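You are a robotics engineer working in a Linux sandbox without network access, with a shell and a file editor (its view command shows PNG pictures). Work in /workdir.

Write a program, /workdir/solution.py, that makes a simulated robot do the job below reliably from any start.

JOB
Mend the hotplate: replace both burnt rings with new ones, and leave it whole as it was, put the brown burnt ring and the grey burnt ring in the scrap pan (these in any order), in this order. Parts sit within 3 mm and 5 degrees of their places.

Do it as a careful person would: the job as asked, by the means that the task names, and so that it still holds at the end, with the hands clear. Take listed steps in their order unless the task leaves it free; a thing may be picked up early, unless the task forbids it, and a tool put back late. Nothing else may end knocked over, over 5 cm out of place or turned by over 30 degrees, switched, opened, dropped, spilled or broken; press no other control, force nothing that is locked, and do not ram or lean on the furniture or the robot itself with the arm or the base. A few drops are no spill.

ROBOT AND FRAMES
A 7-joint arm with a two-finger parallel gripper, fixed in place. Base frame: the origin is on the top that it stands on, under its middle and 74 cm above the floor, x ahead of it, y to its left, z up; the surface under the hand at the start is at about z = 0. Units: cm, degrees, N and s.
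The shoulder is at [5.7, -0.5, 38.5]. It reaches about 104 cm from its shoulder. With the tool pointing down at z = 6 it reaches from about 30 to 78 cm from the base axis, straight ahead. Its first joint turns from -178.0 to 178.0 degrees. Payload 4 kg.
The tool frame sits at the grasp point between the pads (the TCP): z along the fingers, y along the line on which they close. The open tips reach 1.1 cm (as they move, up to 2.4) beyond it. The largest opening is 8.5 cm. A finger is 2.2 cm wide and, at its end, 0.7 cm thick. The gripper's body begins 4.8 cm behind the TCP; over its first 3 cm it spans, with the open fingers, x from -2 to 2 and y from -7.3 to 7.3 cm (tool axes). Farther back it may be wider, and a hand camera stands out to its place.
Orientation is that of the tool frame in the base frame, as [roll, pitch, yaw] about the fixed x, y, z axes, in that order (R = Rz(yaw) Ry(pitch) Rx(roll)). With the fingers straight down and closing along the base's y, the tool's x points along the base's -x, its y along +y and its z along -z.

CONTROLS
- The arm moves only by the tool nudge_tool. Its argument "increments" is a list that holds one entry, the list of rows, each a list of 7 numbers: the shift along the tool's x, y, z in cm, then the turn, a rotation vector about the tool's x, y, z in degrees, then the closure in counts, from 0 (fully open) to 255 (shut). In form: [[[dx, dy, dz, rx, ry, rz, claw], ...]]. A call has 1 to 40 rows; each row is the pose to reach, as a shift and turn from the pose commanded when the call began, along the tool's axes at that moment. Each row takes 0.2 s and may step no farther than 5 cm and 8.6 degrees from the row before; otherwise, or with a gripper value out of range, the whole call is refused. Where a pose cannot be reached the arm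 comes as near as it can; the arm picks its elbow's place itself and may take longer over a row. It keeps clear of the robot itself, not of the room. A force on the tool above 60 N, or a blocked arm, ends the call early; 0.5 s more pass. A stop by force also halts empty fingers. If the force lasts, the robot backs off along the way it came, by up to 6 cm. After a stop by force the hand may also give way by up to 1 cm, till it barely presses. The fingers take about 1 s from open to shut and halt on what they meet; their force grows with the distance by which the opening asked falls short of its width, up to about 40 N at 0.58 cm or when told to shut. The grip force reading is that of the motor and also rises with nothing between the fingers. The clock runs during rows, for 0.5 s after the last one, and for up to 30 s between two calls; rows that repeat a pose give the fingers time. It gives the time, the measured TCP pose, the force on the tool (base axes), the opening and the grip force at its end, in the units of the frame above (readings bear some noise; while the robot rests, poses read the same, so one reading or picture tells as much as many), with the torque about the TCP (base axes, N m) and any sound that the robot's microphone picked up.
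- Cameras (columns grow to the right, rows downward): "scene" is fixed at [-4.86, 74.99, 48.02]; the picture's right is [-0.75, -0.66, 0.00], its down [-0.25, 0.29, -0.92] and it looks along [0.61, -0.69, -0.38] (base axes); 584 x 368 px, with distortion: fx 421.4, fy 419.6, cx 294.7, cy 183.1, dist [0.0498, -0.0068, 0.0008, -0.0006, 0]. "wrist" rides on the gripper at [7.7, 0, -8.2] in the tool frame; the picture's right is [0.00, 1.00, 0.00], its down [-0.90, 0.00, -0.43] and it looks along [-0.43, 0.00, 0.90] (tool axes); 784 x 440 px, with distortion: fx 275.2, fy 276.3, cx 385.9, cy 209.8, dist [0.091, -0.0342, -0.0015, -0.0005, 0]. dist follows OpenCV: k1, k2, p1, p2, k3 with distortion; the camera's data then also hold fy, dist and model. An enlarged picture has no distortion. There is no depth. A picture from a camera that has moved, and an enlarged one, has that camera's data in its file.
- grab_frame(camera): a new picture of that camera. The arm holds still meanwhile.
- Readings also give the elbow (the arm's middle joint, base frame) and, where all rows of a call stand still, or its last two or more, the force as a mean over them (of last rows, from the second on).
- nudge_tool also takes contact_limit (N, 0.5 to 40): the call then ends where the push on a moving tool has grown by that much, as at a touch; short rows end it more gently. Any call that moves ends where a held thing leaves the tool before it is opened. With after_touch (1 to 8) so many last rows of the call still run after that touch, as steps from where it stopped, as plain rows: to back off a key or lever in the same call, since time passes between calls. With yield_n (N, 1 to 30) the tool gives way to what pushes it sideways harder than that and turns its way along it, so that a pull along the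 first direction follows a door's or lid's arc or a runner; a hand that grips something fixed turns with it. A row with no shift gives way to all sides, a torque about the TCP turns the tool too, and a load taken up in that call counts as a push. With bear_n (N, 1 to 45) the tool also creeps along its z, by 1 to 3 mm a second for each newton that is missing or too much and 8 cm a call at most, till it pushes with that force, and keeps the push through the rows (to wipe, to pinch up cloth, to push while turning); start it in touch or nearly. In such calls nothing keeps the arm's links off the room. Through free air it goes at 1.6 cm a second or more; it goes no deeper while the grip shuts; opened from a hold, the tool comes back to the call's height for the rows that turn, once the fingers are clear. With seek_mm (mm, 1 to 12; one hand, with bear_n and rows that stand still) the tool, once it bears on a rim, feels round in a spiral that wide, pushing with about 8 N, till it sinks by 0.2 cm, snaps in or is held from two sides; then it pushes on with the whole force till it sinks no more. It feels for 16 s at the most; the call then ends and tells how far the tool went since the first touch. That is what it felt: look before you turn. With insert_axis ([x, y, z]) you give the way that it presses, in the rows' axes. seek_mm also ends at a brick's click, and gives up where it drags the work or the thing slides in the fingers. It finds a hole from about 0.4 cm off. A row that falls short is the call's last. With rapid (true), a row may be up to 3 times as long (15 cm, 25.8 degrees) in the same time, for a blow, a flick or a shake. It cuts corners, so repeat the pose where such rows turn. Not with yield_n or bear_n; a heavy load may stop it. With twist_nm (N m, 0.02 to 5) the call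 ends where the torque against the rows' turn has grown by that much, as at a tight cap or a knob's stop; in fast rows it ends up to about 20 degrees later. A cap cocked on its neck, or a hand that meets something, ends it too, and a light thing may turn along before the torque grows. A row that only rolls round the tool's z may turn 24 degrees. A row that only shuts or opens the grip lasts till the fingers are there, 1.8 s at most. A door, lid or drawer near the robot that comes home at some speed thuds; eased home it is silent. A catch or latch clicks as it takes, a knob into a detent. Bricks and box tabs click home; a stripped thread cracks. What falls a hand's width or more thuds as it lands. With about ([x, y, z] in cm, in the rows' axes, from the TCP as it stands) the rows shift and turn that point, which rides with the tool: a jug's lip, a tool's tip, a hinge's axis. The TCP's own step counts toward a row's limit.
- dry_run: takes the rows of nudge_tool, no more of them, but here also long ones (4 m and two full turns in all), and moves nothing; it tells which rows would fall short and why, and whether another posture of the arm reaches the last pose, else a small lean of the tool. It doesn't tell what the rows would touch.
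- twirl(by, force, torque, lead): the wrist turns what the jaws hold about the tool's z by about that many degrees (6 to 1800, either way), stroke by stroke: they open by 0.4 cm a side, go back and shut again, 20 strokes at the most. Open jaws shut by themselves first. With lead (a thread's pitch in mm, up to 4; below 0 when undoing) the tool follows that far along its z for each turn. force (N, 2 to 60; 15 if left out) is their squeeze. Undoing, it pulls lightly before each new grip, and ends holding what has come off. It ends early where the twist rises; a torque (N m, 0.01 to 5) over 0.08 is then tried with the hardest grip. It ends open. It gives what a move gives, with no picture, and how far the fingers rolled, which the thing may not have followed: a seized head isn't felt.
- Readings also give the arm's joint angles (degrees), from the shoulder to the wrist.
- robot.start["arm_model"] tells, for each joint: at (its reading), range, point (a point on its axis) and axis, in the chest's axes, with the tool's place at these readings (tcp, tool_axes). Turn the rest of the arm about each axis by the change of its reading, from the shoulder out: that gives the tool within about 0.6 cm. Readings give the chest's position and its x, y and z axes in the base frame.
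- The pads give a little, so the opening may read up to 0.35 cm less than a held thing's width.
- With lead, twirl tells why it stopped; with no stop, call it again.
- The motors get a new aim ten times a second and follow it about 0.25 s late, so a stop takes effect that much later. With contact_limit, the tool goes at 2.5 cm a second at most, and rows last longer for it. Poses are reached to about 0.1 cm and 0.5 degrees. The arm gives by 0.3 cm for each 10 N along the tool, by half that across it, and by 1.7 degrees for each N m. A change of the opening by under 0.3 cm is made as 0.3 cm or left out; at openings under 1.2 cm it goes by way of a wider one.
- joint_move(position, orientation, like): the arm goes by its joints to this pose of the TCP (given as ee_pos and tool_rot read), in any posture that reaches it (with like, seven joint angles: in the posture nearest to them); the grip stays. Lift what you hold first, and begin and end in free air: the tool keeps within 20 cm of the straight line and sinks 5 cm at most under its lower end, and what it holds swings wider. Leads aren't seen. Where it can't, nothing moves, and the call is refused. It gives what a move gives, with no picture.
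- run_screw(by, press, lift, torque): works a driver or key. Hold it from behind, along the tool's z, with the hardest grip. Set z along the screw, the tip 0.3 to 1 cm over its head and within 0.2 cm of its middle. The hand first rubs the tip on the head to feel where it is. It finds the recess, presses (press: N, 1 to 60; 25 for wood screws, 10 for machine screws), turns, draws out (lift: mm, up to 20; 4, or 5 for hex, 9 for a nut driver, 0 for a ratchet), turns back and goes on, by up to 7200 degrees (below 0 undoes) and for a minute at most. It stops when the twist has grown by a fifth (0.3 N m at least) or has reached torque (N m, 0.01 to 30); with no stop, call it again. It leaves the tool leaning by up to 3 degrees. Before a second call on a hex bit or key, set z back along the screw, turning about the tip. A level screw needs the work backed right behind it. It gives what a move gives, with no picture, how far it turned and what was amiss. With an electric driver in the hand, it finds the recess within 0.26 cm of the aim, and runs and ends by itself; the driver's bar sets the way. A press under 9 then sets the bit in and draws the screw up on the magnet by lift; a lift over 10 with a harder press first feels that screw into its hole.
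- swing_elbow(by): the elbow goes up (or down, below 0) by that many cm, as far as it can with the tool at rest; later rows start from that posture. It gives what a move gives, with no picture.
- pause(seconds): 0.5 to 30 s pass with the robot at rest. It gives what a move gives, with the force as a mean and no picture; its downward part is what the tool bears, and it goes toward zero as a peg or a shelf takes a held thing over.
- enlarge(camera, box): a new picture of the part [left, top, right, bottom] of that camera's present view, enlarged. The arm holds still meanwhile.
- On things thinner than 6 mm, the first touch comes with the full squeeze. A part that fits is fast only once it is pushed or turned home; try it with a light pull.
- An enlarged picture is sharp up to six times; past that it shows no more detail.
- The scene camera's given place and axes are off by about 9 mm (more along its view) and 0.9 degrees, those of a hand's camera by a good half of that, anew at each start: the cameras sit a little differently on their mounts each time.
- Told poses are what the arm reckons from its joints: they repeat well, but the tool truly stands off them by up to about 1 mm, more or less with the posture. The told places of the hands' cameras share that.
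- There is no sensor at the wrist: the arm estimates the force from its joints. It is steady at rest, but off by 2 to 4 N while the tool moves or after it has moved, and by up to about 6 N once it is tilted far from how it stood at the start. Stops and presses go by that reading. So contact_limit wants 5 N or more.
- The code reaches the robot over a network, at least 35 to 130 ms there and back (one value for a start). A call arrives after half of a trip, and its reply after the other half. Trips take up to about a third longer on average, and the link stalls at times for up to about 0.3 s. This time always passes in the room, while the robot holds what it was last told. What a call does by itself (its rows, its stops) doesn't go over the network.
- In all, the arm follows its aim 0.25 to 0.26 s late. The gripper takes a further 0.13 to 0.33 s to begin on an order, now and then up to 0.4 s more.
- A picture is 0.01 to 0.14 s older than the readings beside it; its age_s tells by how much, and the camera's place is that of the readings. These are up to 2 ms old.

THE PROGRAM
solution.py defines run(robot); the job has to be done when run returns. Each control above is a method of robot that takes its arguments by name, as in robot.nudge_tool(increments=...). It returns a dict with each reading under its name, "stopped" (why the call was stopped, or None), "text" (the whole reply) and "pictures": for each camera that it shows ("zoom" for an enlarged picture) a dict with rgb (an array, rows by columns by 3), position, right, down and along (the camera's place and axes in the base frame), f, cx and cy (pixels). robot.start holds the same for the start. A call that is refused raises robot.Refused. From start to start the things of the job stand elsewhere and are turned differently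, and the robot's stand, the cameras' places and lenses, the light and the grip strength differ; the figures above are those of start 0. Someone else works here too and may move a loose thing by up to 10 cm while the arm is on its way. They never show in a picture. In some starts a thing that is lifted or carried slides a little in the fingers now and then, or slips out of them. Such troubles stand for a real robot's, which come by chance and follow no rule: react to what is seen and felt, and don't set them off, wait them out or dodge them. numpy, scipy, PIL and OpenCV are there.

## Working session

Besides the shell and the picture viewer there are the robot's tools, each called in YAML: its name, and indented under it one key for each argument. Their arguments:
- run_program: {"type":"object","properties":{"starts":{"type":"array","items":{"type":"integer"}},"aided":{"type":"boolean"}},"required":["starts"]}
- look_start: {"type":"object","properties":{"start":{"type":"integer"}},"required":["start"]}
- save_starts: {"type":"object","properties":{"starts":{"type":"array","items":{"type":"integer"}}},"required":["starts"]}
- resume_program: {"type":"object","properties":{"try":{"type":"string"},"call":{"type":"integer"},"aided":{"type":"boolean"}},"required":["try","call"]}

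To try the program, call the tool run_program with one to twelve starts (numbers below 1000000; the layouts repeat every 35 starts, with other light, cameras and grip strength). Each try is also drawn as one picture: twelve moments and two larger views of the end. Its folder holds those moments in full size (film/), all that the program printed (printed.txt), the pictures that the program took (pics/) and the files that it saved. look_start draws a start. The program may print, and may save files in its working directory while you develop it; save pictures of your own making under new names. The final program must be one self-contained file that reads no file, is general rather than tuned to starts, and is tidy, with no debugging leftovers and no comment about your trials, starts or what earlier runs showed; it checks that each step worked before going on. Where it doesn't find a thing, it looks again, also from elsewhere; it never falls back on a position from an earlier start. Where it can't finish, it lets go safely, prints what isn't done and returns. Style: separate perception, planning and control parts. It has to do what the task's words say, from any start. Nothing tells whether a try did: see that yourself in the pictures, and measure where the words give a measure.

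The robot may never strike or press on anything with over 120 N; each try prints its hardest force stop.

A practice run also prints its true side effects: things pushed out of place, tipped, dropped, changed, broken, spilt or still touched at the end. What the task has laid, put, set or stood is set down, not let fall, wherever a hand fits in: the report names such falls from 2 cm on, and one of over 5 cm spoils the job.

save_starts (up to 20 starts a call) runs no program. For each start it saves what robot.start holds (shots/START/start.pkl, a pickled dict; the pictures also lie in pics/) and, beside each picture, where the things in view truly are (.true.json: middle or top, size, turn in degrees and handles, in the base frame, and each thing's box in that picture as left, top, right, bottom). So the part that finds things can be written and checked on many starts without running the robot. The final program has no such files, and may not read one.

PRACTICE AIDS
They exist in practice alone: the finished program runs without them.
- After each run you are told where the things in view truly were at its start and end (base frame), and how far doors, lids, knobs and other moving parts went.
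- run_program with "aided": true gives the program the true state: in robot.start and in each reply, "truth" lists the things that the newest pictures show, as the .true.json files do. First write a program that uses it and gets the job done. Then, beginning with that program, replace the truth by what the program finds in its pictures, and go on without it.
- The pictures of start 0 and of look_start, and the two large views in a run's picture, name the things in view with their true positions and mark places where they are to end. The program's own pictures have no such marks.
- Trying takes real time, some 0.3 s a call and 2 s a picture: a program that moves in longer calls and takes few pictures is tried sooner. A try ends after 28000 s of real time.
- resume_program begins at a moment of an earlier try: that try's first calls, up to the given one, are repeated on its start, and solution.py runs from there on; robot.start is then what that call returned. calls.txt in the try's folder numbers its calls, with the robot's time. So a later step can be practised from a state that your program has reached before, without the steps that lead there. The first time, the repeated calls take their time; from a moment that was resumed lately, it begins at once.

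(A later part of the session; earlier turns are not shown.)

```bash
cd /workdir; ls runs/018_start32; tail -60 runs/018_start32/log.txt | cut -c1-260
```

```text
calls.txt
cases.txt
film
film.png
log.txt
pics
printed.txt
solution.py
  #307 n5 t444 72.54 13.59 6.33 | -179.9 -20.3 89.9 F -1 -1 2 w7.03 q -7 74 -26 50 5 58 86  
  #308 n8 t447 72.57 13.55 2.58 | 179.8 -19.9 90.0 F -2 -1 2 w7.03 q -6 78 -25 49 6 55 87  
  #309 n1 t449 72.58 13.57 2.65 | 179.8 -19.9 90.0 F -0 1 2 w0.0 q -6 77 -25 49 6 55 87  
  #310 n1 t450 72.61 13.63 2.58 | 179.9 -19.9 90.0 F 0 1 1 w7.03 q -6 78 -25 49 6 55 87  
  #311 n9 t453 72.56 11.83 11.15 | 179.9 -19.9 90.0 F -1 -0 1 w7.03 q -8 70 -26 50 5 62 86  
PRINT the fingers did not get hold of the burnt ring; trying again
  #313 n6 t455 72.57 11.92 19.20 | 179.8 -19.9 90.0 F -2 0 -0 w7.03 q -8 64 -27 48 4 70 84  
  #314 n1 t456 72.56 11.92 19.19 | 179.8 -19.9 90.0 F -2 0 -0 w8.51 q -8 64 -27 48 4 70 84  
 SEARCH burnt ring from (72.55 14.00 0.00 y75.0 t0.0)
  #316 n5 t458 72.55 11.03 15.13 | -179.6 -15.0 89.9 F -2 2 1 w8.51 q -6 66 -24 48 7 67 83  
   TRUE#317 burnt ring [71.0, 6.3, 0.8] y165.0 t0
  #319 n14 t461 69.94 12.50 15.17 | 179.9 -15.2 30.1 F -0 0 1 w8.51 q 6 52 -4 77 -3 37 24  
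  #322 n5 t468 70.40 12.73 20.00 | 179.9 -15.1 30.2 F -1 -0 1 w8.51 q 6 48 -4 74 -3 44 23  
  #325 n13 t471 72.50 11.48 19.98 | -179.9 -14.9 90.0 F -1 1 0 w8.51 q -5 62 -23 46 6 72 82  
  #328 n4 t480 72.52 11.92 23.93 | 180.0 -14.9 90.0 F -1 -1 -2 w8.51 q -4 61 -24 43 6 77 81  
  #331 n13 t484 70.76 12.86 23.83 | -179.8 -15.2 30.1 F -1 -1 -1 w8.51 q 5 46 -6 70 -1 50 22  
  #334 n5 t493 70.18 12.72 18.00 | -180.0 -14.7 29.7 F -2 1 3 w8.51 q 6 50 -6 74 -1 42 22  
  #337 n14 t497 72.60 11.31 18.13 | 179.6 -14.9 90.2 F -2 -1 -0 w8.51 q -6 64 -26 48 9 69 82  
  #340 n9 t507 71.98 12.93 33.58 | -179.9 -14.8 60.4 F -1 0 2 w8.51 q -2 49 -20 48 3 75 50  
  #343 n14 t510 71.31 14.03 33.52 | -179.9 -15.2 0.1 F 2 0 -0 w8.51 q 14 42 1 60 3 64 -14  
 FOUND#344 burnt ring (71.56 7.07 0.00 y75.1 t0.0) err(0.56 0.77 0.00 y0.1) true[71.0, 6.3, 0.8] t0 [36.3s]
  #346 n11 t523 51.77 22.00 23.55 | -179.8 -14.6 0.1 F -0 -0 1 w8.51 q 33 30 4 104 8 34 -36  
  #349 n14 t526 53.39 19.06 23.46 | 179.7 -15.0 59.9 F -2 3 1 w8.51 q -3 34 -28 101 10 37 33  
  #352 n10 t530 33.30 19.06 23.48 | 180.0 -14.9 60.0 F -0 -0 -0 w8.51 q -1 16 -34 133 4 21 26  
  #355 n13 t533 36.63 19.11 23.44 | 179.9 -15.1 119.8 F -1 -1 1 w8.51 q -19 34 -54 116 17 44 77  
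 INSPECTED burnt ring(71.56 7.07 0.00 y75.1 t0.0) cap(55.07 21.98 10.90 y90.0 t0.0) grate(54.94 21.84 8.50 y90.1 t0.0) burnt ring(44.22 38.45 0.00 y90.1 t0.0) cap(34.96 21.83 10.90 y90.0 t0.0) grate(34.98 21.91 8.50 y90.2 t0.0) new ring(34.93 21.89 9.90 y89.3 
PLAN burnt ring from (71.56 7.07 0.00 y75.1 t0.0) none
PLAN burnt ring from (44.22 38.45 0.00 y90.1 t0.0) yaw 135 lean -30 roll 53 open 7.0 direct goal (83.02 24.16 0.40 y167.3 t0.0) [0.9s]
  #358 n1 t537 36.62 19.11 23.44 | 179.9 -15.1 119.7 F -1 -1 1 w7.03 q -19 34 -54 116 17 44 77  
  #360 n19 t541 41.93 40.68 10.79 | 179.9 29.9 135.1 F 0 1 -0 w7.03 q 52 61 -24 78 54 68 37  
     fit (44.16 38.58 0.12 y90.1 t1.3) s0.99 v1.00
     fit (44.26 38.47 0.00 y90.1 t0.0) s0.96 v1.00
 SEE#361 burnt ring True (44.26 38.47 0.00 y90.1 t0.0) err(-0.04 -0.03 0.00 y1.1) true[44.3, 38.5, 0.8] t0
  #362 n5 t543 43.81 38.92 6.35 | -179.9 30.0 135.2 F 0 0 2 w7.03 q 50 65 -22 79 56 64 36  
  #363 n8 t546 43.81 38.95 2.70 | -179.9 29.9 135.2 F -2 1 2 w7.03 q 51 69 -20 78 57 61 34  
  #364 n1 t547 43.79 38.94 2.67 | -179.9 30.0 135.3 F -2 0 2 w5.4 q 51 69 -20 78 57 61 34  
  #365 n6 t549 43.82 38.90 6.42 | -179.9 29.9 135.2 F -1 -1 -1 w5.4 q 50 65 -21 79 56 63 36  
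  #367 n28 t556 80.88 24.67 6.99 | 179.7 30.1 152.0 F 0 -1 1 w5.4 q 21 79 -24 40 60 56 98  
     fit (81.44 24.35 4.43 y107.0 t0.4) s0.98 v0.98
 GRIP#368 burnt ring change [-0.  0. -0. -0. -0. -0.] err(0.07 -0.03 0.02 y1.0) true[81.4, 24.4, 5.1] t0
     fit (78.67 25.18 0.00 y167.7 t0.0) s0.91 v0.56
 PAN#369 True (78.67 25.18 0.00 y167.7 t0.0) [([78.7, 25.2, 0.4], 167.0)]
  #370 n1 t557 81.04 24.89 6.86 | -179.8 29.9 153.2 F -2 1 1 w5.4 q 21 79 -25 39 59 56 100  
  #371 n9 t559 81.08 24.84 3.08 | -179.9 30.0 153.1 F -0 -0 5 w5.4 q 21 83 -23 37 60 54 98  
  #372 n1 t561 81.07 24.85 2.86 | -179.9 30.0 152.6 F -2 -0 1 w6.03 q 21 83 -23 36 60 54 98  
  #373 n9 t563 78.78 25.99 11.07 | 179.9 30.2 152.7 F -1 -1 0 w6.03 q 21 73 -25 46 60 58 95  
   TRUE#374 burnt ring [81.6, 24.5, 1.2] y-164.0 t0
     fit (81.53 24.52 0.47 y107.7 t0.6) s0.98 v1.00
     fit (81.61 24.49 0.40 y107.7 t0.0) s0.97 v1.00
 SEE#374 burnt ring True (81.61 24.49 0.40 y107.7 t0.0) err(0.01 -0.01 0.00 y1.7) true[81.6, 24.5, 1.2] t0
PLAN burnt ring from (71.56 7.07 0.00 y75.1 t0.0) none
PLAN burnt ring from (71.56 7.07 0.00 y75.1 t0.0) TIGHT none
  #376 n26 t586 34.94 19.57 45.98 | 179.8 -19.9 29.2 F -1 1 -0 w6.03 q -6 -10 -34 107 -7 62 3  
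  #377 j0 t589 34.89 19.59 45.98 | 179.8 -19.9 29.2 F -0 -1 2 w6.03 q 25 -9 -9 108 0 61 -5  
LOOKOUT 29 True
PLAN burnt ring from (71.56 7.07 0.00 y75.1 t0.0) none
PLAN burnt ring from (71.56 7.07 0.00 y75.1 t0.0) TIGHT none
PRINT Stopped because the burnt ring cannot be reached. Not done: the burnt ring of burner 1 is not in the pan.
  #379 n9 t606 34.91 19.59 57.98 | 179.8 -20.0 29.2 F -1 -0 -0 w6.03 q 24 -8 -9 85 0 83 -4  
END cpu 113
```

```bash
cd /workdir; cat src/00_head.py src/10_shapes.py
```

```text
"""Mend a two-burner hotplate, then put its burnt rings in the scrap pan.

Each burner is a stack of ring, cap and grate.  Burner by burner, the grate is
rested crosswise on its neighbour, the cap in a corner of the tray and the burnt
ring on the bench; a new ring goes on with its notch round the igniter, and cap
and grate go back.  When the hotplate is whole, the burnt rings go into the pan.

Parts: geometry, shapes, perception, planning, control, the job.
Units: cm, degrees, N.  Poses are 4 x 4 matrices in the robot's base frame.
"""
import functools
import itertools
from collections import namedtuple

import cv2
import numpy as np
from scipy.optimize import least_squares
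from scipy.spatial.transform import Rotation

# ----------------------------------------------------------------------------
# Geometry
# ----------------------------------------------------------------------------

X, Y, Z = np.eye(3)


def pose(place=(0, 0, 0), yaw=0.0, axes=None):
    """A pose from a place and either a turn about z or a rotation matrix."""
    result = np.eye(4)
    c, s = np.cos(np.radians(yaw)), np.sin(np.radians(yaw))
    result[:3, :3] = [[c, -s, 0], [s, c, 0], [0, 0, 1]] if axes is None else axes
    result[:3, 3] = place
    return result


def twist(step):
    """A pose from a shift and a rotation vector, six numbers in all."""
    turn = cv2.Rodrigues(np.radians(np.asarray(step[3:], float)))[0]
    return pose(step[:3], axes=turn)


def untwist(frame):
    return np.r_[frame[:3, 3], Rotation.from_matrix(frame[:3, :3]).as_rotvec(degrees=True)]


def inverse(frame):
    return pose(-frame[:3, :3].T @ frame[:3, 3], axes=frame[:3, :3].T)


def mapped(frame, points):
    return np.asarray(points, float) @ frame[:3, :3].T + frame[:3, 3]


def shifted(frame, by):
    return pose(frame[:3, 3] + by, axes=frame[:3, :3])


def at_height(frame, z):
    return pose([frame[0, 3], frame[1, 3], z], axes=frame[:3, :3])


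def yaw_of(frame):
    return np.degrees(np.arctan2(frame[1, 0], frame[0, 0]))


def tilt_of(frame):
    return np.degrees(np.arccos(np.clip(frame[2, 2], -1, 1)))


def wrap(angle, period=360.0):
    return (angle + period / 2) % period - period / 2


def apart(a, b):
    """The level distance between two poses."""
    return float(np.linalg.norm(a[:2, 3] - b[:2, 3]))


def unit(vectors):
    return vectors / (np.linalg.norm(vectors, axis=-1, keepdims=True) + 1e-12)


def heading(angles):
    a = np.radians(angles)
    return np.stack([np.cos(a), np.sin(a), np.zeros_like(a)], axis=-1)


def hand_pose(place, yaw, lean=0.0):
    """The tool pointing down, its camera side towards yaw, its fingers leaning that way."""
    return pose(place, yaw) @ twist([0, 0, 0, 0, -lean, 0]) @ np.diag([1.0, -1, -1, 1])


def hand_yaw(tool):
    """The direction of the hand's camera side, whatever its lean."""
    return np.degrees(np.arctan2(tool[0, 1], -tool[1, 1]))


def is_near(a, b, shift, turn):
    miss = untwist(inverse(a) @ b)
    return np.linalg.norm(miss[:3]) < shift and np.linalg.norm(miss[3:]) < turn


class Solid:
    """A box, or an upright cylinder (a tube, given a bore), in its own frame."""

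    def __init__(self, frame, half, is_round=False, bore=0.0):
        self.frame, self.half = frame, np.asarray(half, float)
        self.is_round, self.bore = is_round, bore

    @classmethod
    def box(cls, low, high):
        low, high = np.minimum(low, high), np.maximum(low, high)
        return cls(pose((low + high) / 2), (high - low) / 2)

    @classmethod
    def cylinder(cls, radius, low, high, at=(0, 0), bore=0.0):
        return cls(pose([*at, (low + high) / 2]), [radius, radius, (high - low) / 2], True, bore)

    def bounds(self):
        """The lowest and the highest corner of an upright box round it."""
        extent = np.abs(self.frame[:3, :3]) @ self.half
        return self.frame[:3, 3] - extent, self.frame[:3, 3] + extent

    def moved(self, frame):
        return Solid(frame @ self.frame, self.half, self.is_round, self.bore)

    def local(self, points):
        return (points - self.frame[:3, 3]) @ self.frame[:3, :3]

    def core(self):
        """Points that lie well inside."""
        rim = list((self.half[0] - 0.5) * heading(np.arange(15, 360, 30))) * self.is_round
        return mapped(self.frame, rim + [0 * X] * (not self.bore))

    def distance(self, points):
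        """Signed distance of the points from the surface."""
        p = self.local(points)
        if self.is_round:
            radius = np.hypot(p[..., 0], p[..., 1])
            side = radius - self.half[0]
            if self.bore:
                side = np.maximum(side, self.bore - radius)
            over = np.stack([side, np.abs(p[..., 2]) - self.half[2]], axis=-1)
        else:
            over = np.abs(p) - self.half
        return np.linalg.norm(np.maximum(over, 0), axis=-1) + np.minimum(over.max(axis=-1), 0)

    def hides(self, points, eye):
        """Whether the solid lies between each point and the eye."""
        p = self.local(points)
        ray = self.local(eye) - p
        ray[np.abs(ray) < 1e-9] = 1e-9
        a, b = (-self.half - p) / ray, (self.half - p) / ray
        enter = np.maximum(np.minimum(a, b).max(axis=1), 0)
        leave = np.minimum(np.maximum(a, b).min(axis=1), 1)
        hit = leave > enter
        if self.is_round:
            def radius(t):
                return np.linalg.norm(p[:, :2] + t[:, None] * ray[:, :2], axis=1)
            nearest = -(p[:, :2] * ray[:, :2]).sum(1) / (ray[:, :2] ** 2).sum(1)
            hit &= radius(np.minimum(np.maximum(nearest, enter), leave)) < self.half[0]
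            hit &= np.maximum(radius(enter), radius(leave)) > self.bore
        return hit


def placed(solids, frame):
    return [solid.moved(frame) for solid in solids]


# ----------------------------------------------------------------------------
# Shapes of the parts, the hotplate and the hand
# ----------------------------------------------------------------------------
# The hotplate's frame lies on the bench midway between the burners, with x to
# its front and y along it.  A part's frame lies in the middle of its underside;
# a ring's x points to its notch.

BURNER_OFFSETS = (-10.0, 10.0)
BODY_LOW, BODY_HIGH, INLET = (-11.0, -20.0, 0.0), (11.0, 20.0, 8.5), 2.0
TRAY_Z, LIP_Z, TRAY_HALF = 8.5, 9.12, 8.2
SEAT_RADIUS, SEAT_Z, BOSS_RADIUS, BOSS_Z = 3.1, 9.9, 1.6, 10.6
IGNITER_X, IGNITER_RADIUS, IGNITER_Z = 2.65, 0.27, 11.1
RING_RADIUS, RING_BORE, RING_HEIGHT = 2.71, 1.70, 1.6
NOTCH_X, NOTCH_HALF = 2.16, 0.54
CAP_RADIUS, CAP_SPIGOT, CAP_HEIGHT = 2.9, 0.6, 1.5
CAP_SEAT_Z = SEAT_Z + RING_HEIGHT - CAP_SPIGOT
GRATE_HALF, GRATE_HEIGHT, FRAME_TOP, BAR_WIDTH, BAR_HEIGHT = 8.0, 5.5, 5.1, 0.72, 0.8
SPOKE_START, SPOKE_WIDTH, SPOKE_HEIGHT, LEG_WIDTH = 1.25, 0.7, 1.2, 0.8
STACKED_Z = TRAY_Z + 0.9
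PAN_HALF, PAN_HEIGHT, PAN_FLOOR, PAN_WALL = (8.0, 5.5), 3.0, 0.4, 0.3
TALLEST = 36.0
CAMERA_PLACE, CAMERA_AIM = (7.7, 0.0, -8.2), (-0.35, 0.0, 0.94)

DARK, ANY, BRIGHT = 1, 0, -1

# An edge in a cross-section: its corners (outwards, upwards), of which a camera sees the one that
# stands out farthest; how the inside looks against the outside; and how exact a mark it is.
Edge = namedtuple("Edge", "corners shade trust", defaults=(1.0,))


def wall_edges(low, high, shade, chamfer):
    """The outline of an upright wall with chamfers, and the rim of the face on top of it."""
    outline = Edge([(-chamfer, high), (0, high - chamfer), (0, low + chamfer), (-chamfer, low)], shade)
    if shade == DARK:
        return [outline, Edge([(-chamfer, high)], BRIGHT, 0.6)]
    return [outline, Edge([(-chamfer / 2, high - chamfer / 2)], ANY, 0.4)]


class Shape:
    """Edges to look for, swept along rows of numbered spots, and the solids of the body."""

    def __init__(self):
        self.sweeps, self.solids, self.spots = [], [], 0

    def sweep(self, places, outside, edges):
        spots = self.spots + np.arange(len(places))
        self.spots += len(places)
        for edge in edges:
            corners = np.asarray(edge.corners, float)
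            points = places[:, None] + outside[:, None] * corners[:, :1] + Z * corners[:, 1:]
            self.sweeps.append((points, np.cross(Z, outside), outside, spots, edge))

    def line(self, middle, length, outside, edges, spacing=0.5):
        count = max(int(length / spacing + 0.37), 2)
        steps = length * ((np.arange(count) + 0.5) / count - 0.5)
        self.sweep(middle + np.outer(steps, np.cross(Z, outside)), np.tile(outside, (count, 1)), edges)

    def circle(self, radius, sign, edges, gap=0.0, step=5.0):
        angles = np.arange(-180 + step / 2, 180, step)
        radial = heading(angles[np.abs(angles) >= gap])
        self.sweep(radial * radius, sign * radial, edges)

    def bar(self, middle, length, across, width, low, high):
        for out in (across, -across):
            self.line(middle + width / 2 * out, length - 0.6, out, wall_edges(low, high, DARK, 0.08))
        half = width / 2 * across + length / 2 * np.cross(Z, across)
        self.solids.append(Solid.box(middle - half + low * Z, middle + half + high * Z))

    def add(self, other, frame):
        turn = frame[:3, :3].T
        self.sweeps += [(mapped(frame, points), along @ turn, outside @ turn, spots + self.spots, edge)
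                        for points, along, outside, spots, edge in other.sweeps]
        self.solids += placed(other.solids, frame)
        self.spots += other.spots

    def outline(self, eye):
        """Points, directions, outward directions, spots, shades and trust of the edges as seen."""
        rows = []
        for points, along, outside, spots, edge in self.sweeps:
            outward = unit(np.cross(along, points.mean(axis=1) - eye))
            outward *= np.where((outward * outside).sum(axis=1) < 0, -1, 1)[:, None]
            pick = (points * outward[:, None]).sum(axis=2).argmax(axis=1)
            rows.append((points[np.arange(len(pick)), pick], along, outward, spots,
                         np.full(len(pick), edge.shade), np.full(len(pick), edge.trust)))
        return [np.concatenate(column) for column in zip(*rows)]


def fourfold(quarter):
    shape = Shape()
    for yaw in range(0, 360, 90):
        shape.add(quarter, pose(yaw=yaw))
    return shape


def grate_shape():
    quarter, middle = Shape(), GRATE_HALF - BAR_WIDTH / 2
    quarter.bar(middle * X, 2 * GRATE_HALF, X, BAR_WIDTH, FRAME_TOP - BAR_HEIGHT, FRAME_TOP)
    quarter.bar((SPOKE_START + middle) / 2 * X, middle - SPOKE_START, Y, SPOKE_WIDTH,
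                GRATE_HEIGHT - SPOKE_HEIGHT, GRATE_HEIGHT)
    quarter.solids.append(Solid(pose([middle, middle, (FRAME_TOP - BAR_HEIGHT) / 2]),
                                [LEG_WIDTH / 2, LEG_WIDTH / 2, (FRAME_TOP - BAR_HEIGHT) / 2]))
    return fourfold(quarter)


def cap_shape():
    shape = Shape()
    shape.circle(CAP_RADIUS, 1, wall_edges(CAP_SPIGOT, CAP_HEIGHT, DARK, 0.05))
    shape.solids.append(Solid.cylinder(CAP_RADIUS, CAP_SPIGOT, CAP_HEIGHT))
    return shape


def ring_shape(notched=True):
    shape, wall = Shape(), wall_edges(0, RING_HEIGHT, ANY, 0.1)
    shape.circle(RING_RADIUS, 1, wall, gap=15 * notched)
    shape.circle(RING_BORE, -1, wall, step=3.6)
    if notched:
        rim = [Edge([(0, RING_HEIGHT)], ANY)]
        shape.line(NOTCH_X * X, 0.8, X, rim, spacing=0.1)
        for out in (Y, -Y):
            shape.line((NOTCH_X + 0.23) * X - NOTCH_HALF * out, 0.3, out, rim, spacing=0.04)
    return shape


def hotplate_shape():
    """The whole hotplate: its bright body, the lips of its trays and the grates in them."""
    shape, lip = Shape(), Shape()
    lip.line(TRAY_HALF * X, 2 * TRAY_HALF - 1, X, [Edge([(0, LIP_Z)], DARK)])
    for y in BURNER_OFFSETS:
        shape.add(fourfold(lip), pose([0, y, 0]))
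        shape.add(grate_shape(), pose([0, y, TRAY_Z]))
        shape.solids.append(Solid.cylinder(CAP_RADIUS, TRAY_Z, CAP_SEAT_Z + CAP_HEIGHT, (0, y)))
    for out in (X, Y, -X, -Y):
        shape.line(BODY_HIGH * out, 2 * abs(np.cross(Z, out) @ BODY_HIGH) - 2, out,
                   [Edge([(-0.15, TRAY_Z)], BRIGHT, 0.2)], spacing=0.25)
    return shape


def pan_shape():
    """The pan's outline and walls."""
    shape = Shape()
    for along, across, length, width in ((X, Y, *PAN_HALF), (Y, X, *PAN_HALF[::-1])):
        for out in (across, -across):
            shape.line(width * out, 2 * length - 2.4, out, [Edge([(0, 0.2), (0, PAN_HEIGHT)], ANY)])
            shape.line((width - PAN_WALL) * out, 2 * length - 2.4, -out,
                       [Edge([(0, PAN_HEIGHT)], ANY), Edge([(0, PAN_FLOOR)], DARK, 0.3)])
            shape.solids.append(Solid.box(width * out - length * along, (width - PAN_WALL) * out
                                          + length * along + PAN_HEIGHT * Z))
    return shape


def hotplate_solids():
    """Body, knobs, lips and burners, and a guard for the leaflet and the board behind them."""
    solids = [Solid.box(BODY_LOW - INLET * X, BODY_HIGH),
              Solid(twist([-22.5, 0, 12.5, 0, -25, 0]), [2.0, 45.0, 15.0]),
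              Solid.box([-60, -70, 0], [-44, 70, TALLEST])]
    for y in BURNER_OFFSETS:
        lip = [Solid.box([TRAY_HALF, -TRAY_HALF - 0.5, TRAY_Z], [TRAY_HALF + 0.5, TRAY_HALF, LIP_Z])]
        for yaw in range(0, 360, 90):
            solids += placed(lip, pose([0, y, 0], yaw))
        solids += [Solid.box([BODY_HIGH[0], y - 1.8, 2.7], [BODY_HIGH[0] + 1.1, y + 1.8, 6.3]),
                   Solid.box([BODY_HIGH[0], y - 0.7, 2.7], [BODY_HIGH[0] + 2.8, y + 0.7, 6.3]),
                   Solid.cylinder(SEAT_RADIUS, TRAY_Z, SEAT_Z, (0, y)),
                   Solid.cylinder(BOSS_RADIUS, SEAT_Z, BOSS_Z, (0, y)),
                   Solid.cylinder(IGNITER_RADIUS, SEAT_Z, IGNITER_Z, (IGNITER_X, y))]
    return solids


def stand_solids():
    """The robot's foot, plate, post and column."""
    return [Solid.cylinder(10.5, 0, 6.5), Solid.box([-10, -16, 6], [12.3, 20, 10.3]),
            Solid.cylinder(3.2, 10, 130, (-5.5, 14.5)), Solid.cylinder(5.5, 10, 45, (6, 0))]


def tip_depth(opening):
    """How far the finger tips reach beyond the grasp point; they swing on 5.7 cm links."""
    return np.sqrt(5.715 ** 2 - (opening / 2 - 0.6) ** 2) - 3.3


def finger_solids(opening):
    """Pads, finger backs and the links that carry them, in the tool's frame."""
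    def link(start, end, half_width):
        start, end = np.array([0, *start]), np.array([0, *end])
        along = unit(end - start)
        return Solid(pose((start + end) / 2, axes=np.array([X, np.cross(along, X), along]).T),
                     [half_width, 0.6, np.linalg.norm(end - start) / 2 + 0.5])

    tip, pad = tip_depth(opening), opening / 2
    knuckle = (5.6 + 0.6 * min(opening / 5, 1), -6.4 - 0.27 * opening)
    finger = [Solid.box([-1.1, pad, tip - 1.0], [1.1, pad + 0.9, tip]),
              Solid.box([-1.1, pad, tip - 3.8], [1.1, pad + 1.5, tip - 1.0]),
              Solid.box([-1.4, pad, tip - 5.6], [1.4, pad + 2.6, tip - 3.8]),
              link((1.3, -7.75), (pad + 0.75, tip - 4.45), 2.0),
              link(knuckle, (pad + 2.55, tip - 5.1), 1.4), link((3.0, -8.35), knuckle, 1.4)]
    return finger + placed(finger, pose(yaw=180))


def hand_solids(opening):
    """Fingers, palm, wrist and camera in the tool's frame."""
    return finger_solids(opening) + [
        Solid.box([-2.0, -3.8, -9.0], [2.0, 3.8, -6.2]),
        Solid.cylinder(4.0, -24.0, -7.0), Solid.cylinder(5.5, -36.0, -24.0),
        Solid.box([-5.5, -2.0, -11.5], [-3.0, 2.0, -6.0]),
        Solid.box([3.0, -1.7, -11.5], [10.4, 1.7, -6.4]),
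        Solid.box([3.0, -4.7, -15.5], [7.8, 4.7, -11.5])]


# A way to hold a part: how far beside its middle, the opening of the fingers on it and on the way
# to it, the height of the finger tips over its underside, and the leans that the hand may have.
Hold = namedtuple("Hold", "offset width opening tip leans")
Kind = namedtuple("Kind", "name shape solids radius height holds")

ANY_LEAN = (0, 10, 20, 30, 38, 45, 52, 58, -10, -20, -30, -36)
RING_HOLDS = [Hold(0, 5.2, 7.0, 0.3, ANY_LEAN)] + [Hold(side, 1.4, 2.6, 0.3, (0, 10, -10, 20, -20))
                                                   for side in (-2, 2)]
RING_SOLIDS = [Solid.cylinder(RING_RADIUS, 0, RING_HEIGHT, bore=RING_BORE)]
NEW_RING = Kind("new ring", ring_shape(), RING_SOLIDS, RING_RADIUS, RING_HEIGHT, RING_HOLDS)
BURNT_RING = NEW_RING._replace(name="burnt ring", shape=ring_shape(False))
CAP = Kind("cap", cap_shape(), cap_shape().solids, CAP_RADIUS, CAP_HEIGHT,
           [Hold(0, 5.8, 7.4, 0.3, ANY_LEAN)])
GRATE = Kind("grate", grate_shape(), grate_shape().solids, 11.3, GRATE_HEIGHT,
             [Hold(0, 3.17, 5.5, 4.35, (0,))])
PAN, HOTPLATE = pan_shape(), hotplate_shape()
```

```bash
cd /workdir; cat src/40_plan.py
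```

```text
# ----------------------------------------------------------------------------
# Planning: what stands where
# ----------------------------------------------------------------------------

BURNERS = (0, 1)
SEAT_HEIGHTS = {BURNT_RING.name: SEAT_Z, NEW_RING.name: SEAT_Z, CAP.name: CAP_SEAT_Z,
                GRATE.name: TRAY_Z}


class Part:
    """A loose part: its pose when last known, and the burner that it belongs to, if any.

    It is astray while its pose is unknown, and fallen till it has been set down again.
    """

    def __init__(self, kind, frame, burner=None):
        self.kind, self.pose, self.burner = kind, frame, burner
        self.astray = self.fallen = False

    @property
    def middle(self):
        return mapped(self.pose, self.kind.height / 2 * Z)


class Layout:
    """All that is known to stand on the bench."""

    def __init__(self):
        self.hotplate, self.pan, self.parts = None, None, []

    def of(self, *kinds):
        return [part for part in self.parts if any(part.kind is kind for kind in kinds)]

    def others(self, part):
        return [other for other in self.parts if other is not part and not other.astray]

    def solids(self, without=None, pan=True):
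        if self.hotplate is None:
            return stand_solids() + [Solid.box([-150, -150, 0], [150, 150, TALLEST])]
        solids = stand_solids() + placed(hotplate_solids(), self.hotplate)
        if pan and self.pan is not None:
            solids += placed(PAN.solids, self.pan)
        for part in self.others(without):
            solids += placed(part.kind.solids, part.pose)
        return solids

    def admits(self, part, frame):
        """Whether a part could be at a pose without reaching into anything else."""
        core = np.vstack([solid.core() for solid in placed(part.kind.solids, frame)])
        return core[:, 2].min() > 0 and least_gap(core, self.solids(without=part)) > 0

    def seat(self, burner, kind):
        """Where a part of that kind belongs on a burner."""
        return self.hotplate @ pose([0, BURNER_OFFSETS[burner], SEAT_HEIGHTS[kind.name]])

    def burner_at(self, frame):
        """The burner on whose half of the hotplate a place lies, or None."""
        x, y, z = mapped(inverse(self.hotplate), frame[:3, 3])
        on_top = abs(x) < BODY_HIGH[0] + 1 and abs(y) < BODY_HIGH[1] + 1 and z > TRAY_Z - 2
        return int(y > 0) if on_top else None

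    def is_seat(self, kind, frame):
        """Whether a part of that kind would sit right on a burner at that pose."""
        burner, turn = self.burner_at(frame), 2.5 if kind is NEW_RING or kind is GRATE else 181
        return (burner is not None and tilt_of(frame) < 4
                and is_near(frame, self.seat(burner, kind), 0.33, turn))

    def is_seated(self, part):
        return (self.is_seat(part.kind, part.pose) and not part.fallen and not part.astray
                and part.burner in (None, self.burner_at(part.pose)))

    def seated(self, burner, kind):
        """The part of a kind that sits in its place on a burner, or None."""
        return next((part for part in self.of(kind)
                     if self.burner_at(part.pose) == burner and self.is_seated(part)), None)

    def in_pan(self, frame):
        x, y, z = mapped(inverse(self.pan), frame[:3, 3])
        return abs(x) < PAN_HALF[0] - 2 and abs(y) < PAN_HALF[1] - 2 and z < 1.5

    def levels(self, kind, frame):
        """The heights at which a part may lie flat near a place."""
        if self.burner_at(frame) is None:
            return [PAN_FLOOR if self.in_pan(frame) else 0.0]
        if kind is GRATE:
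            return [TRAY_Z, STACKED_Z]
        return [TRAY_Z, SEAT_HEIGHTS[kind.name]]

    def lanes(self, start, end):
        """Points to carry a small part by, so that it could hardly fall onto a grate; best first."""
        ends = mapped(inverse(self.hotplate), [start[:3, 3], end[:3, 3]])
        front = [mapped(self.hotplate, [BODY_HIGH[0] + 5.5, y, 0]) for y in np.clip(ends[:, 1], -22, 22)]

        def cost(via):
            points = polyline([start[:3, 3], *via, end[:3, 3]], 60) * [1, 1, 0]
            over = sum(np.abs(mapped(inverse(at_height(grate.pose, 0)), points)).max(axis=1)
                       < GRATE_HALF + 2.5 for grate in self.of(GRATE)) > 0
            return np.linalg.norm(np.diff(points, axis=0), axis=1).sum() * (1 + 4 * over.mean())

        options = sorted(([], front[:1], front[1:], front), key=cost)
        return list(itertools.takewhile(len, options))


# ----------------------------------------------------------------------------
# Planning: room and reach
# ----------------------------------------------------------------------------

FULL_OPENING, RELEASE_GAP = 8.5, 0.8
HOVER, BACK_OFF = 3.8, 5.0
ROOMY, TIGHT = 0.08, 0.03


def surface_points(solids, spacing):
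    rows = []
    for solid in solids:
        ticks = [np.linspace(-h, h, max(int(np.ceil(2 * h / spacing)) + 1, 2)) for h in solid.half]
        if solid.is_round:
            rim = solid.half[0] * heading(np.linspace(0, 360, 3 * len(ticks[0]), endpoint=False))
            points = np.concatenate([rim + z * Z for z in ticks[2]])
        else:
            points = np.array(list(itertools.product(*ticks)))
            points = points[np.isclose(np.abs(points), solid.half).any(axis=1)]
        rows.append(mapped(solid.frame, points))
    return np.concatenate(rows)


def shaft(kind, frame):
    """Points that a part passes as it is lowered to a pose or lifted from it."""
    points = surface_points(placed(kind.solids, frame), 0.5)
    return np.concatenate([points + rise * Z for rise in np.arange(0.5, HOVER, 0.8)])


def least_gap(points, solids):
    return min((solid.distance(points).min() for solid in solids), default=np.inf)


def meets(kind, frame, other):
    return least_gap(shaft(kind, frame), placed(other.kind.solids, other.pose)) < 0.25


class Body:
    """Points that move with the tool, each with the gap that it has to keep."""

    def __init__(self, points, gaps):
        self.points, self.gaps = points, gaps

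    def holding(self, kind, grip):
        points = surface_points(placed(kind.solids, grip), 0.6)
        return Body(np.vstack([self.points, points]), np.r_[self.gaps, np.full(len(points), 0.5)])

    def clearance(self, tool, solids):
        """By how much the body keeps its gaps from the bench and the solids, up to 3 cm."""
        points = mapped(tool, self.points)
        least = min((points[:, 2] - self.gaps).min(), 3.0)
        low, high = points.min(axis=0) - 4, points.max(axis=0) + 4
        for solid in solids:
            bottom, top = solid.bounds
            if least > -1 and ((top > low) & (bottom < high)).all():
                near = ((points > bottom - 4) & (points < top + 4)).all(axis=1)
                if near.any():
                    least = min(least, (solid.distance(points[near]) - self.gaps[near]).min())
        return least


@functools.lru_cache(maxsize=None)
def hand_body(opening, margin=ROOMY):
    """The hand; the gap that it keeps grows by the margin for each cm from the finger tips."""
    points = np.concatenate([surface_points([solid], 0.4 if solid.frame[2, 3] > -2 else 1.5)
                             for solid in hand_solids(opening)])
    return Body(points, np.clip(margin * (tip_depth(opening) - points[:, 2]), 0, 1.5) + 0.12)


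class Reach:
    """A quick measure of how well the arm reaches a pose, from the lengths of its links."""

    def __init__(self, start):
        model = start["arm_model"]
        points = np.array(model["point"]) + start["chest position"]
        self.shoulder = np.r_[points[0, :2], points[1, 2]]
        upper, lower = (np.linalg.norm(points[i] - points[i + 2]) for i in (1, 3))
        self.hand = np.linalg.norm(np.array(model["point"][5]) - model["tcp"])
        self.near, self.far = (np.sqrt(upper ** 2 + lower ** 2 + 2 * upper * lower * np.cos(bend))
                               for bend in np.radians(model["range"][3][::-1]))

    def wrist(self, tool):
        return tool[:3, 3] - self.hand * tool[:3, 2] - self.shoulder

    def bearing(self, tool):
        x, y, _ = self.wrist(tool)
        return np.degrees(np.arctan2(y, x))

    def roll(self, tool):
        """About the last joint's angle, near 0 with the camera on the side away from the robot."""
        return wrap(hand_yaw(tool) - self.bearing(tool) - 20)

    def strain(self, *tools):
        """0 for easy poses, more near the arm's limits, infinite beyond them."""
        worst = 0.0
        for tool in tools:
            wrist = self.wrist(tool)
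            span, roll = np.linalg.norm(wrist), abs(self.roll(tool))
            slack = min(span - self.near, self.far - span, np.linalg.norm(wrist[:2]) - 18)
            if slack < 0.8 or roll > 155:
                return np.inf
            worst = max(worst, max(4 - slack, 0) + max(roll - 100, 0) / 25)
        return worst


def hover_over(tool):
    return shifted(tool, HOVER * Z)


def lift_off(tool, sidestep):
    """The poses by which a part is lifted: out from under any overhang, then up."""
    return [shifted(tool, sidestep + 0.5 * Z), hover_over(shifted(tool, sidestep))]


def stand_off(tool):
    """Where the empty hand comes from and goes to: up a little, then back along its fingers."""
    return shifted(tool, HOVER * Z - BACK_OFF * tool[:3, 2])


# ----------------------------------------------------------------------------
# Planning: viewpoints and paths
# ----------------------------------------------------------------------------

def viewpoints(target, distance, reach, solids, now):
    """Tool poses from which the hand's camera sees a place well, each from a new side."""
    options, used = [], []
    for yaw, lean, farther in itertools.product(hand_yaw(now) + np.arange(0, 360, 30),
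                                                (0, 15, 30, 45, -15, -30), (1.0, 1.5)):
        tool = hand_pose(target, yaw, lean)
        tool = shifted(tool, -farther * distance * tool[:3, 2])
        aim = mapped(tool, CAMERA_PLACE + (farther * distance + 9) * unit(np.array(CAMERA_AIM)))
        tool = shifted(tool, (target - aim) * [1, 1, 0])
        turn = abs(reach.roll(tool) - reach.roll(now))
        options.append((reach.strain(tool) + abs(lean - 15) / 15 + turn / 90 + 3 * farther, tool))
    around = np.vstack([target, target + 3 * heading(np.arange(0, 360, 60))])
    for cost, tool in sorted(options, key=lambda option: option[0]):
        eye = mapped(tool, CAMERA_PLACE)
        if (np.isfinite(cost) and all(abs(wrap(hand_yaw(tool) - yaw)) > 50 for yaw in used)
                and hand_body(FULL_OPENING).clearance(tool, solids) > 1.5
                and not any(solid.hides(around, eye).any() for solid in solids
                            if solid.half.min() > 1.5 and solid.distance(around).min() > 0.3)):
            used.append(hand_yaw(tool))
            yield tool


def polyline(corners, count):
    """Evenly spaced points along a line through the corners, both ends among them."""
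    corners = np.array(corners)
    along = np.r_[0, np.cumsum(np.linalg.norm(np.diff(corners, axis=0), axis=1) + 1e-9)]
    return np.stack([np.interp(np.linspace(0, along[-1], count + 1), along, column)
                     for column in corners.T], axis=1)


def round_base(start, end, reach):
    """Points on the arc about the robot that leads from one pose to another."""
    ends = np.array([start[:2, 3], end[:2, 3]]) - reach.shoulder[:2]
    bearings = np.linspace(*np.degrees(np.arctan2(ends[:, 1], ends[:, 0])), 7)
    radii = np.linspace(*np.linalg.norm(ends, axis=1), 7)
    return list(reach.shoulder + radii[1:-1, None] * heading(bearings[1:-1]))


def sweep(start, end, reach, via=()):
    """Poses at small steps from one tool pose to another, turning the way that the wrist can."""
    turn = reach.roll(end) - reach.roll(start) + reach.bearing(end) - reach.bearing(start)
    if abs(wrap(turn)) < 20:
        turn = wrap(turn)
    rest = untwist(inverse(start) @ pose(yaw=-turn) @ end)[3:]
    corners = np.array([start[:3, 3], *via, end[:3, 3]])
    count = 1 + int(max(np.linalg.norm(np.diff(corners[:, :2], axis=0), axis=1).sum() / 0.5,
                        np.linalg.norm(corners[-1] - corners[0]) / 0.5,
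                        np.hypot(abs(turn) + abs(rest[2]), np.linalg.norm(rest[:2]))))
    places = np.c_[polyline(corners[:, :2], count), np.linspace(start[2, 3], end[2, 3], count + 1)]
    return [pose(place, axes=(pose(yaw=t * turn) @ start @ twist(np.r_[0, 0, 0, t * rest]))[:3, :3])
            for t, place in zip(np.linspace(0, 1, count + 1)[1:], places[1:])]


def routes(start, end, body, solids, reach, lanes=()):
    """Paths that keep clear of everything, each with legs up, across and down.

    They run along the lanes, straight or round the robot, as low as can be and then higher.
    """
    gap = min(1.0, body.clearance(start, solids) - 0.1, body.clearance(end, solids) - 0.1)
    low, high = sorted((start[2, 3], end[2, 3]))
    vias = [*lanes, []] + [round_base(start, end, reach)] * (apart(start, end) > 12)
    for rises in ((low - high, 0, 1.2, 2.5, 4, 6, 8, 11), (14, 19, 25, 32)):
        for via in vias:
            for height in high + np.array(rises):
                up, down = (at_height(tool, max(height, tool[2, 3])) for tool in (start, end))
                legs = [sweep(start, up, reach)] if height > start[2, 3] + 0.01 else []
                legs += [sweep(up, down, reach, via)]
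                legs += [sweep(down, end, reach)] if height > end[2, 3] + 0.01 else []
                path = sum(legs, [])
                middle = len(path) // 2
                if all(body.clearance(tool, solids) > gap for tool in path[middle::-3] + path[middle::3]):
                    yield legs
                    break


# ----------------------------------------------------------------------------
# Planning: grasps and places
# ----------------------------------------------------------------------------

# A hold on a part, the part's pose in the tool's frame, the opening on the way in, and the level
# shift on the way out.
Grasp = namedtuple("Grasp", "hold grip opening sidestep")


def grasp_poses(kind, frame):
    """Holds and tool poses that would grip a part, each with a cost for its awkwardness.

    A grate is gripped in the angles between its spokes, which centres it.  A round part is
    gripped across its middle, from any side and with the hand leaning as need be; where there is
    no room for that, a ring is gripped by its wall.  The pads keep off a new ring's notch.
    """
    for hold in kind.holds:
        depth = tip_depth(hold.width)
        if kind is GRATE:
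            for yaw, higher in itertools.product(range(45, 360, 90), (0, 0.2, 0.42)):
                yield 5 * higher, hold, frame @ hand_pose((hold.tip + higher + depth) * Z, yaw)
            continue
        foot = mapped(frame, 0.8 * Z) - 0.8 * Z
        for turn, lean, higher in itertools.product(range(0, 360, 15), hold.leans, (0, 0.5)):
            yaw, sine = yaw_of(frame) + turn, np.sin(np.radians(lean))
            tool = hand_pose(foot + 0.8 * sine * heading(yaw) + hold.offset * heading(yaw + 90)
                             + (hold.tip + higher + 1.1 * abs(sine)) * Z, yaw, lean)
            cost = abs(lean) / 12 + 6 * higher + 2.5 * abs(hold.offset)
            if kind is NEW_RING:
                cost += 1.5 * np.sin(np.radians(turn)) ** 4 + 3 * (abs(wrap(turn - 90, 180)) == 15)
            if tilt_of(frame) > 4:
                cost += 30 * abs(tool[:3, 1] @ frame[:3, 2])
            yield cost, hold, shifted(tool, -depth * tool[:3, 2])


def squared(grip, hold):
    """A part's pose in the tool's frame once the pads have centred and squared it."""
    axis = unit(grip[:3, 2] * [1, 0, 1])
    turn = twist(np.r_[0, 0, 0, np.degrees(np.cross(grip[:3, 2], axis))])
    return pose([grip[0, 3], hold.offset, grip[2, 3]], axes=(turn @ grip)[:3, :3])


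def any_turn(places):
    """Goals for a round part whose turn does not matter."""
    return [(cost, frame @ pose(yaw=yaw)) for cost, frame in places for yaw in range(0, 360, 15)]


class Planner:
    """Chooses how to move one part among all the rest; goals are poses with their costs."""

    def __init__(self, layout, reach, part, margin=ROOMY):
        self.layout, self.reach, self.part, self.kind = layout, reach, part, part.kind
        self.solids, self.margin, self.known = layout.solids(without=part), margin, {}

    def has_room(self, tool, opening):
        """Whether the hand, open that far, can come to a pose and leave it."""
        key = (opening, *np.rint(20 * tool[:3]).astype(int).flat)
            body = hand_body(opening, self.margin)
            self.known[key] = all(body.clearance(at, self.solids) >= 0 for at in (
                tool, hover_over(tool), shifted(tool, HOVER / 2 * Z), stand_off(tool)))

    def sidestep(self, frame):
        """The least level shift that takes the part out from under a knob or other overhang."""
        points = shaft(self.kind, frame)
        above = [solid for solid in self.solids if solid.bounds[0][2] > frame[2, 3] + self.kind.height]
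        if least_gap(points, above) < 0.5:
            for length, angle in itertools.product((0.5, 1, 1.5, 2, 3), range(0, 360, 30)):
                shift = length * heading(angle)
                if least_gap(points + shift, above) > 0.6 and least_gap(points + shift, self.solids) > 0.3:
                    return shift
        return np.zeros(3)

    def placings(self, hold, grip, goals, now):
        """The goals at which the part, held that way, can be let go; handiest first."""
        reach, options = self.reach, []
        for cost, goal in goals:
            tool = goal @ inverse(grip)
            cost += reach.strain(tool, stand_off(tool)) + abs(reach.roll(tool) - reach.roll(now)) / 180
            if np.isfinite(cost):
                options.append((cost, goal, tool))
        for cost, goal, tool in sorted(options, key=lambda option: option[0]):
            if self.has_room(tool, hold.width + RELEASE_GAP):
                yield cost, goal

    def transfers(self, start, goals, now):
        """Grasps that fit the part at a pose and at one of the goals, with it; handiest first."""
        reach, picks, ready, sidestep = self.reach, [], [], self.sidestep(start)
        for cost, hold, tool in grasp_poses(self.kind, start) if goals else ():
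            cost += reach.strain(tool, stand_off(tool)) + abs(reach.roll(tool) - reach.roll(now)) / 270
            if np.isfinite(cost):
                picks.append((cost, hold, tool))
        for cost, hold, tool in sorted(picks, key=lambda pick: pick[0]) + [(np.inf, None, None)]:
            ready.sort(key=lambda option: option[0])
            while ready and ready[0][0] <= cost + 0.5:
                yield ready.pop(0)[1:]
            if tool is not None and all(self.has_room(at, hold.width + RELEASE_GAP)
                                        for at in (tool, shifted(tool, sidestep))):
                grip, wide = inverse(tool) @ start, self.has_room(tool, hold.opening)
                grasp = Grasp(hold, grip, hold.opening if wide else hold.width + RELEASE_GAP, sidestep)
                for more, goal in itertools.islice(
                        self.placings(hold, squared(grip, hold), goals, tool), 1):
                    ready.append((cost + more + 0.5 * (not wide), grasp, goal))

    def stopovers(self, places, onward, now):
        """For one place after another, the poses there from which the part can go on to a goal."""
        for cost, place in places:
            goals = any_turn([(cost, place)])
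            if self.kind is not BURNT_RING:
                back = self.transfers(onward[0][1], goals, now)
                yield [(0.1 * k, goal) for k, (_, goal) in enumerate(itertools.islice(back, 12))]
            elif any(self.transfers(place, onward, now)):
                yield goals

    def is_free(self, frame):
        """Whether a place is another than the part's own, and clear of the other parts."""
        return apart(frame, self.part.pose) > 1 and not any(
            meets(self.kind, frame, other) for other in self.layout.others(self.part))

    def tray_places(self, burner):
        """Where a cap can rest: in the corners of its tray, best the outer ones."""
        outward, middle = np.sign(BURNER_OFFSETS[burner]), self.layout.seat(burner, GRATE)
        places = [(1.5 * (side != outward) + 0.3 * (front < 0) + 0.3 * (x < y),
                   middle @ pose([front * x, side * y, 0]))
                  for front in (-1, 1) for side in (-1, 1) for x, y in ((5.0, 3.8), (3.8, 5.0))]
        return [(cost, frame) for cost, frame in places if self.is_free(frame)]

    def bench_places(self, bound_for, is_bench):
        """Free places on the bench round the hotplate, well apart, best near the part's next one."""
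        layout, reach, options = self.layout, self.reach, []
        taken = [other.pose for other in layout.others(self.part) if layout.burner_at(other.pose) is None]
        for x, y in itertools.product(np.arange(-8, 18, 2.5), np.arange(-40, 41, 2.5)):
            frame = layout.hotplate @ pose([x, y, 0])
            middle = mapped(frame, 2 * Z)
            room = min(solid.distance(middle) for solid in self.solids) - self.kind.radius
            strain = reach.strain(stand_off(hand_pose(middle, reach.bearing(frame), 10)))
            if (room > 2.2 and np.isfinite(strain) and not layout.in_pan(frame)
                    and apart(at_height(frame, 0), self.part.pose) > 2
                    and all(apart(frame, other) > 9.5 for other in taken)):
                options.append((apart(frame, self.part.pose) / 60 + apart(frame, bound_for) / 15 + strain
                                + max(6 - room, 0) / 3 + 4 * (1 - is_bench(frame)), frame))
        places = []
        for cost, frame in sorted(options, key=lambda option: option[0]):
            if all(apart(frame, other) > 3 for _, other in places):
                places.append((cost, frame))
        return places[:16]

    def pan_places(self):
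        """Places in the pan that are clear of what lies there; the far end is filled first."""
        layout, robot, places = self.layout, pose(self.reach.shoulder), []
        others = [other.pose for other in layout.others(self.part) if layout.in_pan(other.pose)]
        for x, y in itertools.product(np.arange(-4.5, 4.6, 0.75), (0, -1.7, 1.7)):
            frame = layout.pan @ pose([x, y, PAN_FLOOR])
            if others:
                gap = min(apart(frame, other) for other in others) - 2 * RING_RADIUS
                if gap > 0.4:
                    places.append((abs(gap - 1.2) + abs(y), frame))
            elif abs(x) > 2:
                nearer = apart(frame, robot) < apart(layout.pan, robot)
                places.append((abs(abs(x) - 3) + abs(y) + 3 * nearer, frame))
        return places


# ----------------------------------------------------------------------------
# Planning: which move is due
# ----------------------------------------------------------------------------

# A part and its goals; failing these, it rests on the bench on its way to the onward ones.
Move = namedtuple("Move", "part goals onward")


class Agenda:
    """Tells from the layout alone what is to be moved next, so that any mishap is made good."""

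    def __init__(self, layout, reach):
        self.layout, self.reach = layout, reach

    def open_burner(self):
        """The first burner that still lacks its new ring or its cap, or None."""
        return next((burner for burner in BURNERS
                     if not all(self.layout.seated(burner, kind) for kind in (NEW_RING, CAP))), None)

    def final_goals(self, part):
        layout = self.layout
        if part.kind is BURNT_RING:
            return any_turn(Planner(layout, self.reach, part).pan_places())
        if part.burner is not None:
            return [(0.0, layout.seat(part.burner, part.kind))]
        return [(0.0, layout.seat(burner, NEW_RING)) for burner in BURNERS
                if layout.seated(burner, NEW_RING) in (None, part)][:1]

    def stack_goals(self, grate):
        """Where a grate can rest: crosswise on its neighbour."""
        below = at_height(self.layout.seat(1 - grate.burner, GRATE), STACKED_Z)
        return [(0.0, below @ pose(yaw=yaw)) for yaw in (-45, 45)]

    def onto_goal(self, part):
        goals = self.final_goals(part)
        return Move(part, goals, [] if part.kind is GRATE else goals)

    def aside(self, part):
        """A cap goes into a corner of its open tray, any other small part to the bench."""
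        burner, goals = self.layout.burner_at(part.pose), []
        if part.kind is CAP and burner == part.burner == self.open_burner() and not self.uncover(burner):
            goals = any_turn(Planner(self.layout, self.reach, part).tray_places(burner))
        return Move(part, goals, self.final_goals(part))

    def loose_grates(self):
        """The grates that are not in their places, the upper one first."""
        return sorted((grate for grate in self.layout.of(GRATE) if not self.layout.is_seated(grate)),
                      key=lambda grate: -grate.middle[2])

    def uncover(self, burner):
        """The next move towards having a burner's grate on the other one; None once it is there."""
        if not self.layout.seated(1 - burner, GRATE):
            return self.onto_goal(self.loose_grates()[0])
        grate = self.layout.of(GRATE)[burner]
        goals = self.stack_goals(grate)
        if any(is_near(grate.pose, goal, 1.5, 10) for _, goal in goals):
            return None
        return Move(grate, goals, [])

    def obstacle_move(self, move):
        """The move that has to come before another, or None."""
        layout, part = self.layout, move.part
        goal = [frame for _, frame in move.goals[:1] if layout.burner_at(frame) is not None]
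        for frame in [part.pose] + goal if part.kind is not GRATE else []:
            burner = layout.burner_at(frame)
            if burner is not None and frame[2, 3] < TRAY_Z + 4 and self.uncover(burner):
                return self.uncover(burner)
        for other in sorted(layout.others(part), key=lambda other: -other.middle[2]):
            frames = goal + [part.pose] * bool(other.middle[2] > part.middle[2] + 0.3)
            if other.kind is not GRATE and any(meets(part.kind, frame, other) for frame in frames):
                return self.aside(other)
        return None

    def cleared(self, move):
        for _ in range(4):
            earlier = self.obstacle_move(move)
            if earlier is None:
                break
            move = earlier
        return move

    def mending(self):
        """The moves, of which one is due to mend the hotplate; none once it is whole."""
        layout, burner = self.layout, self.open_burner()
        for part in sorted(layout.of(BURNT_RING, NEW_RING, CAP), key=lambda part: -part.middle[2]):
            at, seated = layout.burner_at(part.pose), layout.is_seated(part)
            if at is not None and (part.kind is BURNT_RING if at == burner else not seated):
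                return [self.cleared(self.aside(part))]
        if burner is None:
            parts = self.loose_grates()[:1]
        elif layout.seated(burner, NEW_RING):
            parts = [layout.of(CAP)[burner]]
        else:
            parts = sorted((ring for ring in layout.of(NEW_RING) if not layout.is_seated(ring)),
                           key=lambda ring: apart(ring.pose, layout.seat(burner, NEW_RING)))
        return [self.cleared(self.onto_goal(part)) for part in parts]

    def unscrapped(self):
        """The burnt rings that have not been set down in the pan, the nearer one first."""
        layout = self.layout
        return sorted((ring for ring in layout.of(BURNT_RING)
                       if ring.fallen or not layout.in_pan(ring.pose)),
                      key=lambda ring: apart(ring.pose, layout.pan))

    def scrapping(self):
        """The moves, of which one is due to finish the whole job; none once it is done."""
        return self.mending() or [self.cleared(self.onto_goal(ring)) for ring in self.unscrapped()]
```

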